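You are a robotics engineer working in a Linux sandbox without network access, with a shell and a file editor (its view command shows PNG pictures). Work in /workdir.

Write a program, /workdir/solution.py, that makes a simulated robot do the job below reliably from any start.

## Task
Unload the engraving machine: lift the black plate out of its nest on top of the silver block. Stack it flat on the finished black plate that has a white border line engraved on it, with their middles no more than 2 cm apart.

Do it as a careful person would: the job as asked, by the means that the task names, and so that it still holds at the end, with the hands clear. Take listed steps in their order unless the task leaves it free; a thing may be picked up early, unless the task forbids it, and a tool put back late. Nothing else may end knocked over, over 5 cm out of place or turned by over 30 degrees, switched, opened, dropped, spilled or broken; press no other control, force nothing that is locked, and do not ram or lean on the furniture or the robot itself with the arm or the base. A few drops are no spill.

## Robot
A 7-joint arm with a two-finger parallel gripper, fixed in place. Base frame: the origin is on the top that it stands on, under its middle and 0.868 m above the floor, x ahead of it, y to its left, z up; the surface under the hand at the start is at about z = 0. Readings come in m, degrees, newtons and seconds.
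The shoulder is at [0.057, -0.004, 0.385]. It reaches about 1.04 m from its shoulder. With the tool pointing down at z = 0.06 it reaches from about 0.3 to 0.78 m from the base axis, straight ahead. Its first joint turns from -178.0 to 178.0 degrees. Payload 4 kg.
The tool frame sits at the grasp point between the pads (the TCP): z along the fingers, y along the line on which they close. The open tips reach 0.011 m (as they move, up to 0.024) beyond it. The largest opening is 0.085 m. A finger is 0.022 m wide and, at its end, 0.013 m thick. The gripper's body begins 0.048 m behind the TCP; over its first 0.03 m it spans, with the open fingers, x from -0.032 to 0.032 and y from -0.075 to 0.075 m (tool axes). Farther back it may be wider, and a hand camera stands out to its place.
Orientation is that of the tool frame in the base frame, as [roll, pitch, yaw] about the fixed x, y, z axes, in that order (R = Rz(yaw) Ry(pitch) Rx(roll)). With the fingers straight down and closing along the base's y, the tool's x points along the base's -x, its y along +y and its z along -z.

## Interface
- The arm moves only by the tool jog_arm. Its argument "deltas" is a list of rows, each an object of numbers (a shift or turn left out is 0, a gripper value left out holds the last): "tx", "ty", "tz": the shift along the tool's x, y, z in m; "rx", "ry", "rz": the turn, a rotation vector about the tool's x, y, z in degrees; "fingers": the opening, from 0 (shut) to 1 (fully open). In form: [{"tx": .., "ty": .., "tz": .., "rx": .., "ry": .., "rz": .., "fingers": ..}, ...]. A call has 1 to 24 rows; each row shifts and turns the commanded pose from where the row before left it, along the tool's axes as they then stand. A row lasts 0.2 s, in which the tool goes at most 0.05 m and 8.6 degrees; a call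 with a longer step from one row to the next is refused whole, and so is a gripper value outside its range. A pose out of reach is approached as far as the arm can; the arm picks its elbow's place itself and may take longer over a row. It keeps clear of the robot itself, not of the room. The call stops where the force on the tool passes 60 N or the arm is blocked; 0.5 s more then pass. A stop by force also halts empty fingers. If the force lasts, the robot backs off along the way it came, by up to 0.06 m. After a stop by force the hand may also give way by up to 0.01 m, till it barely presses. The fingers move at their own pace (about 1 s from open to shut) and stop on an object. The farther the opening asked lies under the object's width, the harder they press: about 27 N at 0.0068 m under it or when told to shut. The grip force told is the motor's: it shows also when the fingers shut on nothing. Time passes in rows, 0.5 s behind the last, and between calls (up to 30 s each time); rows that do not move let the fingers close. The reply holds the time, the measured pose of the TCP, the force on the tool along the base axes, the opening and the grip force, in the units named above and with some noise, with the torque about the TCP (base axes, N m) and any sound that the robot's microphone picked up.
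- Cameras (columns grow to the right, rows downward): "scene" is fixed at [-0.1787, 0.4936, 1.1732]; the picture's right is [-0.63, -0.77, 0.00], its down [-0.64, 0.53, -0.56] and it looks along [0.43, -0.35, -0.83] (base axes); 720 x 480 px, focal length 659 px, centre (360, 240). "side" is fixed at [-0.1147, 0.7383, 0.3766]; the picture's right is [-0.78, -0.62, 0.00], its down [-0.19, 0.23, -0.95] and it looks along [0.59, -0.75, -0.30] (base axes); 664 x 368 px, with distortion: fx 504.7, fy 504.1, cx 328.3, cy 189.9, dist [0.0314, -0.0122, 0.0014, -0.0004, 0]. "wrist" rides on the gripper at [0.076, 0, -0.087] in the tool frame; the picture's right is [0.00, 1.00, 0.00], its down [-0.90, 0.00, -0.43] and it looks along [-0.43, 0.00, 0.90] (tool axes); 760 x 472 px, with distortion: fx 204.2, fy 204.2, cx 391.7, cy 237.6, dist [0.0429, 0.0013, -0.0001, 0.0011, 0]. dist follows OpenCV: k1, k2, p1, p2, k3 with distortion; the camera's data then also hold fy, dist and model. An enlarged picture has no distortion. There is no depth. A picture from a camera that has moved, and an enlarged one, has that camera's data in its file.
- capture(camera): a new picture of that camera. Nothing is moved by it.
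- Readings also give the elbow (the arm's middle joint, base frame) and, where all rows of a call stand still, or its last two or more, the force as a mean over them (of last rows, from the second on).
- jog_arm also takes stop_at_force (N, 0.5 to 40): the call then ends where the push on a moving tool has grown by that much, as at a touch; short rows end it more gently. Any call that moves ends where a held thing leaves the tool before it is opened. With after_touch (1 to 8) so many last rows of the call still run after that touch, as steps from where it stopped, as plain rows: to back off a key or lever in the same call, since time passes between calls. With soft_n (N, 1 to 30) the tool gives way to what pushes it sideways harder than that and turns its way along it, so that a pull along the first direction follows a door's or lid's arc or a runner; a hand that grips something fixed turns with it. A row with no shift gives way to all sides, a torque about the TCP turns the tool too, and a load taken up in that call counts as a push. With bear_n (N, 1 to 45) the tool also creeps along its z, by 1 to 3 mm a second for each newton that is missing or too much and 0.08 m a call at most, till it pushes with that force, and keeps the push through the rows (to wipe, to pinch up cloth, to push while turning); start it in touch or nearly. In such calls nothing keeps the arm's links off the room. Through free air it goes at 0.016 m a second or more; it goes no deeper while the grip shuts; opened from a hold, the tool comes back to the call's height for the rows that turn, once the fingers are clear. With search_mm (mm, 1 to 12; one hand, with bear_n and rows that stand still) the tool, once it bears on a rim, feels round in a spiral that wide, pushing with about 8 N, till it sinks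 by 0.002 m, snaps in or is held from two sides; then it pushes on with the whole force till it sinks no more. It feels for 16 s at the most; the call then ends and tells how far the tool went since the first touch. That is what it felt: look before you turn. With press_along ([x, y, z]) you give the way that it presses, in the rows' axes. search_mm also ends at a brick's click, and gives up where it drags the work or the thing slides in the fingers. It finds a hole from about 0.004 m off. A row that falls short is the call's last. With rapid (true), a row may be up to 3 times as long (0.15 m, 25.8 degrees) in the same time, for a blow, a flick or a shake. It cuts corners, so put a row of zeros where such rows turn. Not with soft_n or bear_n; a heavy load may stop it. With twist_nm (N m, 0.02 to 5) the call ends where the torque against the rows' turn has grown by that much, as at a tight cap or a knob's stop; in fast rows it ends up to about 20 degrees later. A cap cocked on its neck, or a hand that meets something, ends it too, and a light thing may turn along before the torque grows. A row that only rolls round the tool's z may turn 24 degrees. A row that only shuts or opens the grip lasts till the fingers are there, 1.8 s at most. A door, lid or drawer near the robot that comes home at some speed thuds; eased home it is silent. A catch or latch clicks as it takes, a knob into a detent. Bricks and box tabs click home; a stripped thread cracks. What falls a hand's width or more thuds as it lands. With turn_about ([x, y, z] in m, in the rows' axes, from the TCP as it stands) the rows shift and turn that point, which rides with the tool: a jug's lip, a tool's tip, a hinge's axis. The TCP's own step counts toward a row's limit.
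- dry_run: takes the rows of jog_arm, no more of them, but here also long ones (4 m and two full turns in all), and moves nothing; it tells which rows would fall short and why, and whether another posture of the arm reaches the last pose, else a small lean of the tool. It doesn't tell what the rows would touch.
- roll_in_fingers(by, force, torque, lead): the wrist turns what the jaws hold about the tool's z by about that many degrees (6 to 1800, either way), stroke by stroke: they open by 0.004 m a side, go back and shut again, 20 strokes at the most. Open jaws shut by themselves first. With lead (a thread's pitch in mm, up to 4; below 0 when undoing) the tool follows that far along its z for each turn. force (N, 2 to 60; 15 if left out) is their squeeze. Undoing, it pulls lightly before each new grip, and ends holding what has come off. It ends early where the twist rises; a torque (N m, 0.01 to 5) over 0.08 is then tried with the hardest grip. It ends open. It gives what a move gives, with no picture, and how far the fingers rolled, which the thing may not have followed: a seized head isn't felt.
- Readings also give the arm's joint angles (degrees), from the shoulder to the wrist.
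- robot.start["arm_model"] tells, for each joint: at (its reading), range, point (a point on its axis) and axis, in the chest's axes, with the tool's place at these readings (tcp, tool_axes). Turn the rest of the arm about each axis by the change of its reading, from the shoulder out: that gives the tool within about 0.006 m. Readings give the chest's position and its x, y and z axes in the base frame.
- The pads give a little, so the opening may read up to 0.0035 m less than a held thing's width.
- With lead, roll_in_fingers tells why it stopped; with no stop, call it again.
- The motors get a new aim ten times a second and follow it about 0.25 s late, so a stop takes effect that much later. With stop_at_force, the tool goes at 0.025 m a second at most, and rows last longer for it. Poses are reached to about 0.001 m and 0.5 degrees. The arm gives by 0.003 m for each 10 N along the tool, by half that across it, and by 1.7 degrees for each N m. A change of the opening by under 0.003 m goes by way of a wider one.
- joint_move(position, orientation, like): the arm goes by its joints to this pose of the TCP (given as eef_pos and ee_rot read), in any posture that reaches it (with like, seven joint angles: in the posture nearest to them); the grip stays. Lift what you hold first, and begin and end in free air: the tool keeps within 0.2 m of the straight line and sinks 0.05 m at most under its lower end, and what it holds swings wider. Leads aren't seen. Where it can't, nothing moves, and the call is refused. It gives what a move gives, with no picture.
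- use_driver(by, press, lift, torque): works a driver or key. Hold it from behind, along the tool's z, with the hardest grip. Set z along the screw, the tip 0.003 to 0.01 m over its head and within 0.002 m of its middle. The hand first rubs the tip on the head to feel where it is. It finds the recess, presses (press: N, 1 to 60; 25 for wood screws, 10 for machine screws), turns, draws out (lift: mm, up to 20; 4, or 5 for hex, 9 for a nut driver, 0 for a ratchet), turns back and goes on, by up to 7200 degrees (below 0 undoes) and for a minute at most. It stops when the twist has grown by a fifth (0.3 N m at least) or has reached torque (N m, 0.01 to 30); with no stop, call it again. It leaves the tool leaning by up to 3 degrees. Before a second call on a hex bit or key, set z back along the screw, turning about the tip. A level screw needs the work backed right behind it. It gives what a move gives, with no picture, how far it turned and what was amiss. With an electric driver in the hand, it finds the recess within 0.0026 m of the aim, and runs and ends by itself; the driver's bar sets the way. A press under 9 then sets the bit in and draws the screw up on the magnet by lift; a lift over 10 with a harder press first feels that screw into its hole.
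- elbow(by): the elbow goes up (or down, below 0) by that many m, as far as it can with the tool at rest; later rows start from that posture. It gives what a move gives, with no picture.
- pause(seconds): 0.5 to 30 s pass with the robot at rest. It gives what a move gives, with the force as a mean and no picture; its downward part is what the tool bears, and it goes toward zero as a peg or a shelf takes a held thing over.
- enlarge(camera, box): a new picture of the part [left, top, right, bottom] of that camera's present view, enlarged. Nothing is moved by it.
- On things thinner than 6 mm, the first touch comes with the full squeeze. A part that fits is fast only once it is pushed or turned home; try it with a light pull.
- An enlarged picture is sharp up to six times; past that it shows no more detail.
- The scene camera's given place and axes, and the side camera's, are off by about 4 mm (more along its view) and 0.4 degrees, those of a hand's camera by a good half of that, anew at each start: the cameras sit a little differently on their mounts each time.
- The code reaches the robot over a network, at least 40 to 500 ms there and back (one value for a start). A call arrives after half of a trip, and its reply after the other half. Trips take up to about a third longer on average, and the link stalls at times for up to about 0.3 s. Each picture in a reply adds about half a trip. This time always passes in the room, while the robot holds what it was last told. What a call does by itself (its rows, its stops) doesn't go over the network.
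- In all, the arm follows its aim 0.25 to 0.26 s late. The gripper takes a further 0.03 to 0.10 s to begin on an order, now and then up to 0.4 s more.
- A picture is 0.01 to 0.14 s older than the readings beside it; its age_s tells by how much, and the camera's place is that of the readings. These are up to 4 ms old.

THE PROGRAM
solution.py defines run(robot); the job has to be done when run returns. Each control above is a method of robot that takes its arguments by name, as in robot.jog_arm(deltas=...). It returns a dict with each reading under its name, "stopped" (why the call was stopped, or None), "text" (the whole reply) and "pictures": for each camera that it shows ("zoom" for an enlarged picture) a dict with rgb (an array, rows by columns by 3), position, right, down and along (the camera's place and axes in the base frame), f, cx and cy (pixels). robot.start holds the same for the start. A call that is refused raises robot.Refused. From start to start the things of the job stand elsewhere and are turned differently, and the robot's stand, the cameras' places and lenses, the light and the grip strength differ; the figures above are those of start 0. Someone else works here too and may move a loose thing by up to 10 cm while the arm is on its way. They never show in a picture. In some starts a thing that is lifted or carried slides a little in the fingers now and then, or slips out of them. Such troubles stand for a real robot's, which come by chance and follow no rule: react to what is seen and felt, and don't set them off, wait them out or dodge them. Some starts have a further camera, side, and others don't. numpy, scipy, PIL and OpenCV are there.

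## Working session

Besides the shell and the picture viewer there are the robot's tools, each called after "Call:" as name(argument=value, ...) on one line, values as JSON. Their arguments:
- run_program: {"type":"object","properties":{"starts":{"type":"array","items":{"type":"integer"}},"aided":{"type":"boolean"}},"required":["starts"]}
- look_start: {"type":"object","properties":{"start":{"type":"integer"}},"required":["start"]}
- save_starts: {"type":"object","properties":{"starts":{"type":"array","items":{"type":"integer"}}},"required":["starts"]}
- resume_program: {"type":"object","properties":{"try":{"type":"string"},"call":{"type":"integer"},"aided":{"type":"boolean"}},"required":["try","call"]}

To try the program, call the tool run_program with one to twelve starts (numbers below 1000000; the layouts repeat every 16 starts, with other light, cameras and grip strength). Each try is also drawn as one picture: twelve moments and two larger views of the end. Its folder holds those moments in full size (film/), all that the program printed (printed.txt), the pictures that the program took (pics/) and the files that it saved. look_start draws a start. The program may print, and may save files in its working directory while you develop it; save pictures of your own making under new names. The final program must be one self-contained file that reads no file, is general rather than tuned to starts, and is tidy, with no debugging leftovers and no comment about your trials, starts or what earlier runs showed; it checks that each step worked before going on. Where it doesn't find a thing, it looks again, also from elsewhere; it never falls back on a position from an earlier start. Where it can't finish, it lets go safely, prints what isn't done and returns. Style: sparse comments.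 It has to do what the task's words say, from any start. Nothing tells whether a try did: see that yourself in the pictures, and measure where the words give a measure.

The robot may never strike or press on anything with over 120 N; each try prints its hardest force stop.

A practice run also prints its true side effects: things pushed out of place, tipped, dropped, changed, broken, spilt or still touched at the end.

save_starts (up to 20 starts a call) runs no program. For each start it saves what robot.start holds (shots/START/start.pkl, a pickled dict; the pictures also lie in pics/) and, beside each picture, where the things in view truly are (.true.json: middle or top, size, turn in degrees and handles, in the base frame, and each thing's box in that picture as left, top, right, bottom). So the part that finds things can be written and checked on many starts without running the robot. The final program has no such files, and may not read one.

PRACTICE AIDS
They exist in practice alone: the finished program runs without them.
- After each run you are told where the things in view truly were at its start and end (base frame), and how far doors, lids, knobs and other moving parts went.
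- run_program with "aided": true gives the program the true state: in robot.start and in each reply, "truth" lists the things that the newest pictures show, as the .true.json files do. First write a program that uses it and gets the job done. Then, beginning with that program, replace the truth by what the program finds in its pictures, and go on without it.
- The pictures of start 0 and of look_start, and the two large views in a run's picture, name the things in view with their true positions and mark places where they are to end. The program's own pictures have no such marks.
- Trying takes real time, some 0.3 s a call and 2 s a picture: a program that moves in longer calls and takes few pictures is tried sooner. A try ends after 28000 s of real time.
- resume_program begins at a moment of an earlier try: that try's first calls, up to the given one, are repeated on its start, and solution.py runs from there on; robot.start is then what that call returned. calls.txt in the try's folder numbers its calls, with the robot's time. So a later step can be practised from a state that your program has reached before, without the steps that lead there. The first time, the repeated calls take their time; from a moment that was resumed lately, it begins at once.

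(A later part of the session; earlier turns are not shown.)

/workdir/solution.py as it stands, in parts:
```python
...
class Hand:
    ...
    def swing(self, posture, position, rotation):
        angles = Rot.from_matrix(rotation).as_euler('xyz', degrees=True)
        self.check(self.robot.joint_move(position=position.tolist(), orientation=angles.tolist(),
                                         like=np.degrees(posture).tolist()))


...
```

Call:
run_program(starts=[51200,51201,51202,51203,51204,51205,51206,51207,51208,51209,51210,51211])

```text
start 51200: the program ran to its end; ended at 117 s after 63 calls; force stops 0; side effects: none; picture: runs/029_start51200/film.png
truly, at the start (base frame, m): black plate middle [0.826, 0.018, 0.053], turned -135.0 degrees; engraved plate middle [0.335, 0.307, 0.008], turned -135.0 degrees; program dial middle [0.4, -0.471, 0.205], turned to 0.0 degrees (shut 0.0, open -120.0); start button middle [0.412, -0.468, 0.1], slid to -0.0 (shut 0.0, open 0.004); feed dial middle [0.333, -0.538, 0.205], turned to -60.0 degrees (shut 0.0, open -120.0); hold button middle [0.373, -0.507, 0.1], slid to -0.0 (shut 0.0, open 0.004); buffer tray middle [0.328, -0.294, 0.007], turned -135.0 degrees; reset button middle [0.334, -0.546, 0.1], slid to -0.0 (shut 0.0, open 0.004); vacuum switch middle [0.266, -0.605, 0.205], turned to 0.0 degrees (shut 0.0, open -60.0); engraving bit middle [0.199, -0.451, 0.032], turned -135.0 degrees; home button middle [0.295, -0.585, 0.1], slid to -0.0 (shut 0.0, open 0.004); infeed tray middle [0.243, -0.11, 0.007], turned -135.0 degrees; engraving bit middle [0.177, -0.474, 0.032], turned -135.0 degrees; reject tray middle [0.243, -0.528, 0.01], turned -135.0 degrees; bit block middle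 [0.165, -0.485, 0.012], turned -135.0 degrees; warm up button middle [0.256, -0.624, 0.1], slid to -0.0 (shut 0.0, open 0.004)
truly, at the end (base frame, m): black plate middle [0.335, 0.306, 0.015], turned -135.0 degrees; engraved plate middle [0.335, 0.306, 0.008], turned -135.0 degrees; outfeed tray middle [0.335, 0.307, 0.007], turned -135.0 degrees; step knob middle [0.596, 0.665, 0.133], turned to -0.0 degrees (shut 0.0, open -90.0); handwheel pendant middle [0.631, 0.617, 0.154], turned -139.0 degrees
truly, parts that move: program dial turns from 0 (shut) to -120 (open) degrees: 0 at the start, 0 to 0 on the way, 0 at the end; start button slides from 0 (shut) to 4 (open) mm: -0 at the start, -0 to -0 on the way, -0 at the end; feed dial turns from 0 (shut) to -120 (open) degrees: -60 at the start, -60 to -60 on the way, -60 at the end; hold button slides from 0 (shut) to 4 (open) mm: -0 at the start, -0 to -0 on the way, -0 at the end; reset button slides from 0 (shut) to 4 (open) mm: -0 at the start, -0 to -0 on the way, -0 at the end; vacuum switch turns from 0 (shut) to -60 (open) degrees: 0 at the start, 0 to 0 on the way, 0 at the end; home button slides from 0 (shut) to 4 (open) mm: -0 at the start, -0 to -0 on the way, -0 at the end; warm up button slides from 0 (shut) to 4 (open) mm: -0 at the start, -0 to -0 on the way, -0 at the end
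Done: the plate lies on the finished plate.

start 51201: the program ran to its end; ended at 83 s after 60 calls; force stops 0; side effects: none; picture: runs/029_start51201/film.png
truly, at the start (base frame, m): black plate middle [0.79, -0.017, 0.053], turned -135.0 degrees; engraved plate middle [0.296, 0.268, 0.008], turned -135.0 degrees; outfeed tray middle [0.296, 0.268, 0.007], turned -135.0 degrees; pendant handwheel middle [0.602, 0.578, 0.197], turned to -0.0 degrees (shut 0.0, open 360.0); handwheel pendant middle [0.595, 0.582, 0.154], turned -139.0 degrees; axis knob middle [0.584, 0.61, 0.162], turned to -0.0 degrees (shut 0.0, open -135.0); step knob middle [0.561, 0.629, 0.133], turned to -0.0 degrees (shut 0.0, open -90.0)
truly, at the end (base frame, m): black plate middle [0.294, 0.266, 0.015], turned -135.0 degrees; engraved plate middle [0.296, 0.268, 0.008], turned -135.0 degrees; outfeed tray middle [0.296, 0.268, 0.007], turned -135.0 degrees
truly, parts that move: pendant handwheel turns from 0 (shut) to 360 (open) degrees: -0 at the start, -0 to -0 on the way, -0 at the end; axis knob turns from 0 (shut) to -135 (open) degrees: -0 at the start, -0 to -0 on the way, -0 at the end; step knob turns from 0 (shut) to -90 (open) degrees: -0 at the start, -0 to -0 on the way, -0 at the end; machine table slides from 0 (shut) to 228 (open) mm: 0 at the start, 0 to 0 on the way, 0 at the end; spindle head slides from 0 (shut) to 60 (open) mm: -0 at the start, -0 to -0 on the way, -0 at the end; spindle nose turns from 0 (shut) to 360 (open) degrees: 0 at the start, 0 to 0 on the way, 0 at the end
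Done: the plate lies on the finished plate.

start 51202: the program ran to its end; ended at 107 s after 67 calls; force stops 0; side effects: none; picture: runs/029_start51202/film.png
truly, at the start (base frame, m): black plate middle [0.826, 0.018, 0.053], turned -135.0 degrees; engraved plate middle [0.338, 0.31, 0.008], turned -135.0 degrees; program dial middle [0.4, -0.471, 0.205], turned to 0.0 degrees (shut 0.0, open -120.0); start button middle [0.412, -0.468, 0.1], slid to -0.0 (shut 0.0, open 0.004); feed dial middle [0.333, -0.538, 0.205], turned to -60.0 degrees (shut 0.0, open -120.0); hold button middle [0.373, -0.507, 0.1], slid to -0.0 (shut 0.0, open 0.004); buffer tray middle [0.331, -0.291, 0.007], turned -135.0 degrees; reset button middle [0.334, -0.546, 0.1], slid to -0.0 (shut 0.0, open 0.004); vacuum switch middle [0.266, -0.605, 0.205], turned to 0.0 degrees (shut 0.0, open -60.0); engraving bit middle [0.202, -0.448, 0.032], turned -135.0 degrees; home button middle [0.295, -0.585, 0.1], slid to -0.0 (shut 0.0, open 0.004); infeed tray middle [0.246, -0.107, 0.007], turned -135.0 degrees; engraving bit middle [0.18, -0.471, 0.032], turned -135.0 degrees; reject tray middle [0.246, -0.525, 0.01], turned -135.0 degrees; bit block middle [0.168, -0.482, 0.012], turned -135.0 degrees; warm up button middle [0.256, -0.624, 0.1], slid to -0.0 (shut 0.0, open 0.004)
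truly, at the end (base frame, m): black plate middle [0.338, 0.309, 0.015], turned -135.0 degrees; engraved plate middle [0.337, 0.309, 0.008], turned -135.0 degrees; outfeed tray middle [0.338, 0.31, 0.007], turned -135.0 degrees; handwheel pendant middle [0.631, 0.617, 0.154], turned -139.0 degrees
truly, parts that move: program dial turns from 0 (shut) to -120 (open) degrees: 0 at the start, 0 to 0 on the way, 0 at the end; start button slides from 0 (shut) to 4 (open) mm: -0 at the start, -0 to -0 on the way, -0 at the end; feed dial turns from 0 (shut) to -120 (open) degrees: -60 at the start, -60 to -60 on the way, -60 at the end; hold button slides from 0 (shut) to 4 (open) mm: -0 at the start, -0 to -0 on the way, -0 at the end; reset button slides from 0 (shut) to 4 (open) mm: -0 at the start, -0 to -0 on the way, -0 at the end; vacuum switch turns from 0 (shut) to -60 (open) degrees: 0 at the start, 0 to 0 on the way, 0 at the end; home button slides from 0 (shut) to 4 (open) mm: -0 at the start, -0 to -0 on the way, -0 at the end; warm up button slides from 0 (shut) to 4 (open) mm: -0 at the start, -0 to -0 on the way, -0 at the end
Done: the plate lies on the finished plate.

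start 51203: the program ran to its end; ended at 106 s after 61 calls; force stops 0; side effects: none; picture: runs/029_start51203/film.png
truly, at the start (base frame, m): black plate middle [0.79, -0.017, 0.053], turned -135.0 degrees; engraved plate middle [0.243, 0.252, 0.008], turned -135.0 degrees; outfeed tray middle [0.243, 0.252, 0.007], turned -135.0 degrees; pendant handwheel middle [0.602, 0.578, 0.197], turned to -0.0 degrees (shut 0.0, open 360.0); handwheel pendant middle [0.595, 0.582, 0.154], turned -139.0 degrees; axis knob middle [0.584, 0.61, 0.162], turned to -0.0 degrees (shut 0.0, open -135.0); step knob middle [0.561, 0.629, 0.133], turned to -0.0 degrees (shut 0.0, open -90.0)
truly, at the end (base frame, m): black plate middle [0.243, 0.251, 0.015], turned -135.0 degrees; engraved plate middle [0.242, 0.252, 0.008], turned -135.0 degrees; outfeed tray middle [0.243, 0.252, 0.007], turned -135.0 degrees
truly, parts that move: pendant handwheel turns from 0 (shut) to 360 (open) degrees: -0 at the start, -0 to -0 on the way, -0 at the end; axis knob turns from 0 (shut) to -135 (open) degrees: -0 at the start, -0 to -0 on the way, -0 at the end; step knob turns from 0 (shut) to -90 (open) degrees: -0 at the start, -0 to -0 on the way, -0 at the end; machine table slides from 0 (shut) to 228 (open) mm: 0 at the start, 0 to 0 on the way, 0 at the end; spindle head slides from 0 (shut) to 60 (open) mm: -0 at the start, -0 to -0 on the way, -0 at the end; spindle nose turns from 0 (shut) to 360 (open) degrees: 0 at the start, 0 to 0 on the way, 0 at the end
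Done: the plate lies on the finished plate.

start 51204: the program ran to its end; ended at 86 s after 62 calls; force stops 0; side effects: none; picture: runs/029_start51204/film.png
truly, at the start (base frame, m): black plate middle [0.79, -0.017, 0.053], turned -135.0 degrees; engraved plate middle [0.304, 0.276, 0.008], turned -135.0 degrees; outfeed tray middle [0.304, 0.276, 0.007], turned -135.0 degrees; pendant handwheel middle [0.602, 0.578, 0.197], turned to -0.0 degrees (shut 0.0, open 360.0); handwheel pendant middle [0.595, 0.582, 0.154], turned -139.0 degrees; axis knob middle [0.584, 0.61, 0.162], turned to -0.0 degrees (shut 0.0, open -135.0); step knob middle [0.561, 0.629, 0.133], turned to -0.0 degrees (shut 0.0, open -90.0)
truly, at the end (base frame, m): black plate middle [0.301, 0.272, 0.015], turned -135.0 degrees; engraved plate middle [0.304, 0.276, 0.008], turned -135.0 degrees; outfeed tray middle [0.304, 0.276, 0.007], turned -135.0 degrees; handwheel pendant middle [0.595, 0.582, 0.154], turned -139.0 degrees
truly, parts that move: pendant handwheel turns from 0 (shut) to 360 (open) degrees: -0 at the start, -0 to -0 on the way, -0 at the end; axis knob turns from 0 (shut) to -135 (open) degrees: -0 at the start, -0 to -0 on the way, -0 at the end; step knob turns from 0 (shut) to -90 (open) degrees: -0 at the start, -0 to -0 on the way, -0 at the end; machine table slides from 0 (shut) to 228 (open) mm: 0 at the start, 0 to 0 on the way, 0 at the end; spindle nose turns from 0 (shut) to 360 (open) degrees: 0 at the start, 0 to 0 on the way, 0 at the end; spindle head slides from 0 (shut) to 60 (open) mm: -0 at the start, -0 to -0 on the way, -0 at the end
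Done: the plate lies on the finished plate.

start 51205: the program ran to its end; ended at 79 s after 61 calls; force stops 0; side effects: none; picture: runs/029_start51205/film.png
truly, at the start (base frame, m): black plate middle [0.79, -0.017, 0.053], turned -135.0 degrees; engraved plate middle [0.245, 0.25, 0.008], turned -135.0 degrees; outfeed tray middle [0.245, 0.25, 0.007], turned -135.0 degrees; pendant handwheel middle [0.602, 0.578, 0.197], turned to -0.0 degrees (shut 0.0, open 360.0); handwheel pendant middle [0.595, 0.582, 0.154], turned -139.0 degrees; axis knob middle [0.584, 0.61, 0.162], turned to -0.0 degrees (shut 0.0, open -135.0); step knob middle [0.561, 0.629, 0.133], turned to -0.0 degrees (shut 0.0, open -90.0)
truly, at the end (base frame, m): black plate middle [0.243, 0.249, 0.015], turned -136.0 degrees; engraved plate middle [0.244, 0.25, 0.008], turned -135.0 degrees; outfeed tray middle [0.245, 0.25, 0.007], turned -135.0 degrees
truly, parts that move: pendant handwheel turns from 0 (shut) to 360 (open) degrees: -0 at the start, -0 to -0 on the way, -0 at the end; axis knob turns from 0 (shut) to -135 (open) degrees: -0 at the start, -0 to -0 on the way, -0 at the end; step knob turns from 0 (shut) to -90 (open) degrees: -0 at the start, -0 to -0 on the way, -0 at the end; machine table slides from 0 (shut) to 228 (open) mm: 0 at the start, 0 to 0 on the way, 0 at the end; spindle nose turns from 0 (shut) to 360 (open) degrees: 0 at the start, 0 to 0 on the way, 0 at the end; spindle head slides from 0 (shut) to 60 (open) mm: -0 at the start, -0 to -0 on the way, -0 at the end
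Done: the plate lies on the finished plate.

start 51206: the program ran to its end; ended at 100 s after 60 calls; force stops 0; side effects: none; picture: runs/029_start51206/film.png
truly, at the start (base frame, m): black plate middle [0.826, 0.018, 0.053], turned -135.0 degrees; engraved plate middle [0.321, 0.245, 0.008], turned -135.0 degrees; outfeed tray middle [0.321, 0.245, 0.007], turned -135.0 degrees; pendant handwheel middle [0.637, 0.613, 0.197], turned to -0.0 degrees (shut 0.0, open 360.0); handwheel pendant middle [0.631, 0.617, 0.154], turned -139.0 degrees; sliding guard middle [0.671, 0.31, 0.679], slid to 0.45 (shut 0.0, open 0.45); axis knob middle [0.619, 0.646, 0.162], turned to -0.0 degrees (shut 0.0, open -135.0); step knob middle [0.596, 0.665, 0.133], turned to -0.0 degrees (shut 0.0, open -90.0)
truly, at the end (base frame, m): black plate middle [0.32, 0.243, 0.015], turned -135.0 degrees; engraved plate middle [0.321, 0.245, 0.008], turned -135.0 degrees; outfeed tray middle [0.321, 0.245, 0.007], turned -135.0 degrees
truly, parts that move: pendant handwheel turns from 0 (shut) to 360 (open) degrees: -0 at the start, -0 to -0 on the way, -0 at the end; sliding guard slides from 0 (shut) to 450 (open) mm: 450 at the start, 450 to 450 on the way, 450 at the end; axis knob turns from 0 (shut) to -135 (open) degrees: -0 at the start, -0 to -0 on the way, -0 at the end; step knob turns from 0 (shut) to -90 (open) degrees: -0 at the start, -0 to -0 on the way, -0 at the end; machine table slides from 0 (shut) to 228 (open) mm: 0 at the start, 0 to 0 on the way, 0 at the end; spindle nose turns from 0 (shut) to 360 (open) degrees: 0 at the start, 0 to 0 on the way, 0 at the end; spindle head slides from 0 (shut) to 60 (open) mm: -0 at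 the start, -0 to -0 on the way, -0 at the end
Done: the plate lies on the finished plate.

start 51207: the program ran to its end; ended at 104 s after 62 calls; force stops 0; side effects: none; picture: runs/029_start51207/film.png
truly, at the start (base frame, m): black plate middle [0.861, 0.054, 0.053], turned -135.0 degrees; engraved plate middle [0.297, 0.339, 0.008], turned -135.0 degrees; infeed tray middle [0.205, -0.078, 0.007], turned -135.0 degrees; buffer tray middle [0.29, -0.262, 0.007], turned -135.0 degrees; program dial middle [0.436, -0.436, 0.205], turned to 0.0 degrees (shut 0.0, open -120.0); start button middle [0.447, -0.433, 0.1], slid to -0.0 (shut 0.0, open 0.004)
truly, at the end (base frame, m): black plate middle [0.297, 0.339, 0.015], turned -135.0 degrees; engraved plate middle [0.297, 0.339, 0.008], turned -135.0 degrees; outfeed tray middle [0.297, 0.339, 0.007], turned -135.0 degrees
truly, parts that move: program dial turns from 0 (shut) to -120 (open) degrees: 0 at the start, 0 to 0 on the way, 0 at the end; start button slides from 0 (shut) to 4 (open) mm: -0 at the start, -0 to -0 on the way, -0 at the end; feed dial turns from 0 (shut) to -120 (open) degrees: -60 at the start, -60 to -60 on the way, -60 at the end; vacuum switch turns from 0 (shut) to -60 (open) degrees: 0 at the start, 0 to 0 on the way, 0 at the end; reset button slides from 0 (shut) to 4 (open) mm: -0 at the start, -0 to -0 on the way, -0 at the end; hold button slides from 0 (shut) to 4 (open) mm: -0 at the start, -0 to -0 on the way, -0 at the end; home button slides from 0 (shut) to 4 (open) mm: -0 at the start, -0 to -0 on the way, -0 at the end; pendant handwheel turns from 0 (shut) to 360 (open) degrees: -0 at the start, -0 to -0 on the way, -0 at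 the end
Done: the plate lies on the finished plate.

start 51208: the program ran to its end; ended at 99 s after 60 calls; force stops 0; side effects: none; picture: runs/029_start51208/film.png
truly, at the start (base frame, m): black plate middle [0.861, 0.124, 0.053], turned -135.0 degrees; engraved plate middle [0.355, 0.397, 0.008], turned -135.0 degrees; infeed tray middle [0.263, -0.02, 0.007], turned -135.0 degrees; buffer tray middle [0.348, -0.204, 0.007], turned -135.0 degrees; program dial middle [0.436, -0.365, 0.205], turned to 0.0 degrees (shut 0.0, open -120.0); start button middle [0.447, -0.362, 0.1], slid to -0.0 (shut 0.0, open 0.004); feed dial middle [0.369, -0.432, 0.205], turned to -60.0 degrees (shut 0.0, open -120.0); hold button middle [0.408, -0.401, 0.1], slid to -0.0 (shut 0.0, open 0.004); engraving bit middle [0.219, -0.361, 0.032], turned -135.0 degrees; reset button middle [0.369, -0.44, 0.1], slid to -0.0 (shut 0.0, open 0.004)
truly, at the end (base frame, m): black plate middle [0.355, 0.398, 0.015], turned -135.0 degrees; engraved plate middle [0.355, 0.397, 0.008], turned -135.0 degrees; outfeed tray middle [0.355, 0.397, 0.007], turned -135.0 degrees
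truly, parts that move: program dial turns from 0 (shut) to -120 (open) degrees: 0 at the start, 0 to 0 on the way, 0 at the end; start button slides from 0 (shut) to 4 (open) mm: -0 at the start, -0 to -0 on the way, -0 at the end; feed dial turns from 0 (shut) to -120 (open) degrees: -60 at the start, -60 to -60 on the way, -60 at the end; hold button slides from 0 (shut) to 4 (open) mm: -0 at the start, -0 to -0 on the way, -0 at the end; reset button slides from 0 (shut) to 4 (open) mm: -0 at the start, -0 to -0 on the way, -0 at the end; pendant handwheel turns from 0 (shut) to 360 (open) degrees: -0 at the start, -0 to -0 on the way, -0 at the end; machine table slides from 0 (shut) to 228 (open) mm: 0 at the start, 0 to 0 on the way, 0 at the end; spindle head slides from 0 (shut) to 60 (open) mm: -0 at the start, -0 to -0 on the way, -0 at the end
Done: the plate lies on the finished plate.

start 51209: the program ran to its end; ended at 86 s after 60 calls; force stops 0; side effects: none; picture: runs/029_start51209/film.png
truly, at the start (base frame, m): black plate middle [0.861, 0.054, 0.053], turned -135.0 degrees; engraved plate middle [0.358, 0.33, 0.008], turned -135.0 degrees; infeed tray middle [0.267, -0.087, 0.007], turned -135.0 degrees; buffer tray middle [0.351, -0.271, 0.007], turned -135.0 degrees; program dial middle [0.436, -0.436, 0.205], turned to 0.0 degrees (shut 0.0, open -120.0); start button middle [0.447, -0.433, 0.1], slid to -0.0 (shut 0.0, open 0.004); hold button middle [0.408, -0.472, 0.1], slid to -0.0 (shut 0.0, open 0.004); feed dial middle [0.369, -0.503, 0.205], turned to -60.0 degrees (shut 0.0, open -120.0); engraving bit middle [0.223, -0.428, 0.032], turned -135.0 degrees; reset button middle [0.369, -0.511, 0.1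], slid to -0.0 (shut 0.0, open 0.004); engraving bit middle [0.2, -0.45, 0.032], turned -135.0 degrees
truly, at the end (base frame, m): black plate middle [0.358, 0.329, 0.015], turned -135.0 degrees; engraved plate middle [0.358, 0.33, 0.008], turned -135.0 degrees; outfeed tray middle [0.358, 0.33, 0.007], turned -135.0 degrees
truly, parts that move: program dial turns from 0 (shut) to -120 (open) degrees: 0 at the start, 0 to 0 on the way, 0 at the end; start button slides from 0 (shut) to 4 (open) mm: -0 at the start, -0 to -0 on the way, -0 at the end; hold button slides from 0 (shut) to 4 (open) mm: -0 at the start, -0 to -0 on the way, -0 at the end; feed dial turns from 0 (shut) to -120 (open) degrees: -60 at the start, -60 to -60 on the way, -60 at the end; reset button slides from 0 (shut) to 4 (open) mm: -0 at the start, -0 to -0 on the way, -0 at the end; pendant handwheel turns from 0 (shut) to 360 (open) degrees: -0 at the start, -0 to -0 on the way, -0 at the end; axis knob turns from 0 (shut) to -135 (open) degrees: -0 at the start, -0 to -0 on the way, -0 at the end; step knob turns from 0 (shut) to -90 (open) degrees: -0 at the start, -0 to -0 on the way, -0 at the end
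Done: the plate lies on the finished plate.

start 51210: the program ran to its end; ended at 108 s after 82 calls; force stops 0; side effects: none; picture: runs/029_start51210/film.png
truly, at the start (base frame, m): black plate middle [0.79, -0.017, 0.053], turned -135.0 degrees; engraved plate middle [0.235, 0.26, 0.008], turned -135.0 degrees; outfeed tray middle [0.235, 0.26, 0.007], turned -135.0 degrees; pendant handwheel middle [0.602, 0.578, 0.197], turned to -0.0 degrees (shut 0.0, open 360.0); handwheel pendant middle [0.595, 0.582, 0.154], turned -139.0 degrees; axis knob middle [0.583, 0.61, 0.162], turned to -0.0 degrees (shut 0.0, open -135.0); step knob middle [0.561, 0.629, 0.133], turned to -0.0 degrees (shut 0.0, open -90.0)
truly, at the end (base frame, m): black plate middle [0.235, 0.26, 0.015], turned -136.0 degrees; engraved plate middle [0.235, 0.26, 0.008], turned -135.0 degrees; outfeed tray middle [0.235, 0.26, 0.007], turned -135.0 degrees
truly, parts that move: pendant handwheel turns from 0 (shut) to 360 (open) degrees: -0 at the start, -0 to -0 on the way, -0 at the end; axis knob turns from 0 (shut) to -135 (open) degrees: -0 at the start, -0 to -0 on the way, -0 at the end; step knob turns from 0 (shut) to -90 (open) degrees: -0 at the start, -0 to -0 on the way, -0 at the end; machine table slides from 0 (shut) to 228 (open) mm: 0 at the start, 0 to 0 on the way, 0 at the end; spindle nose turns from 0 (shut) to 360 (open) degrees: 0 at the start, 0 to 0 on the way, 0 at the end; spindle head slides from 0 (shut) to 60 (open) mm: -0 at the start, -0 to -0 on the way, -0 at the end
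Trying again: the plate did not come up with the fingers
Done: the plate lies on the finished plate.

start 51211: the program ran to its end; ended at 96 s after 87 calls; force stops 0; side effects: none; picture: runs/029_start51211/film.png
truly, at the start (base frame, m): black plate middle [0.79, -0.017, 0.053], turned -135.0 degrees; engraved plate middle [0.306, 0.278, 0.008], turned -135.0 degrees; outfeed tray middle [0.306, 0.278, 0.007], turned -135.0 degrees; pendant handwheel middle [0.602, 0.578, 0.197], turned to -0.0 degrees (shut 0.0, open 360.0); handwheel pendant middle [0.595, 0.582, 0.154], turned -139.0 degrees; axis knob middle [0.584, 0.61, 0.162], turned to -0.0 degrees (shut 0.0, open -135.0); step knob middle [0.561, 0.629, 0.133], turned to -0.0 degrees (shut 0.0, open -90.0)
truly, at the end (base frame, m): black plate middle [0.305, 0.277, 0.015], turned -135.0 degrees; engraved plate middle [0.306, 0.278, 0.008], turned -135.0 degrees; outfeed tray middle [0.306, 0.278, 0.007], turned -135.0 degrees; step knob middle [0.561, 0.629, 0.133], turned to -0.0 degrees (shut 0.0, open -90.0); handwheel pendant middle [0.595, 0.582, 0.154], turned -139.0 degrees; axis knob middle [0.584, 0.61, 0.162], turned to -0.0 degrees (shut 0.0, open -135.0)
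truly, parts that move: pendant handwheel turns from 0 (shut) to 360 (open) degrees: -0 at the start, -0 to -0 on the way, -0 at the end; axis knob turns from 0 (shut) to -135 (open) degrees: -0 at the start, -0 to -0 on the way, -0 at the end; step knob turns from 0 (shut) to -90 (open) degrees: -0 at the start, -0 to -0 on the way, -0 at the end; machine table slides from 0 (shut) to 228 (open) mm: 0 at the start, 0 to 0 on the way, 0 at the end; spindle head slides from 0 (shut) to 60 (open) mm: -0 at the start, -0 to -0 on the way, -0 at the end; spindle nose turns from 0 (shut) to 360 (open) degrees: 0 at the start, 0 to 0 on the way, 0 at the end
Done: the plate lies on the finished plate.
```

View /workdir/runs/029_start51210/film.png

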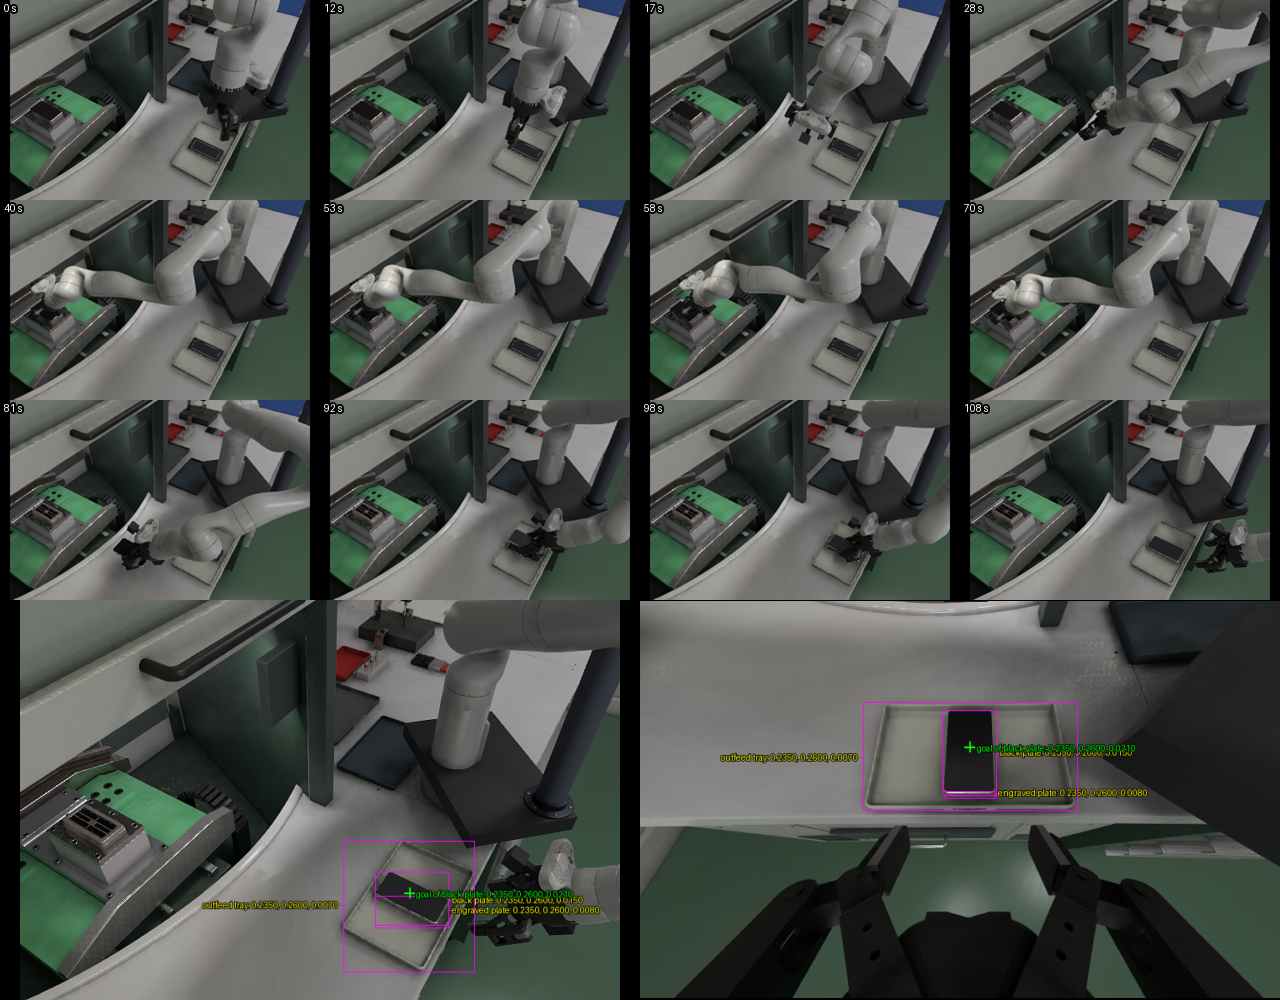

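```bash
cd /workdir; for s in 51210 51211; do echo $s; cat runs/029_start$s/calls.txt | sed 's/ s / /; s/joint_move/JM/; s/jog_arm/jog/; s/capture/cap/; s/enlarge/enl/' | cut -d' ' -f3 | tr '\n' ' '; echo; done; md5sum solution.py runs/029_start51211/solution.py
```

```text
51210
cap enl cap enl JM JM JM JM JM JM jog JM JM JM JM JM cap enl cap enl JM JM jog jog jog jog jog jog cap enl jog jog jog jog jog JM JM cap enl cap enl JM JM jog jog jog jog jog jog cap enl jog JM JM JM JM JM cap enl JM JM cap enl jog jog jog jog jog jog jog JM JM cap enl cap enl cap enl enl enl enl enl 
51211
cap enl enl enl enl cap enl enl enl enl cap enl enl enl enl jog jog cap enl enl enl enl cap enl enl enl enl cap enl cap enl JM JM JM JM JM JM jog JM JM JM JM JM cap enl cap enl JM JM jog jog jog jog jog jog cap enl jog JM JM JM JM cap enl JM JM cap enl jog jog jog jog jog jog jog JM JM cap enl cap enl cap enl enl enl enl enl 
a4775069affeeeb8f83eabc330f0b7b3  solution.py
a4775069affeeeb8f83eabc330f0b7b3  runs/029_start51211/solution.py
```

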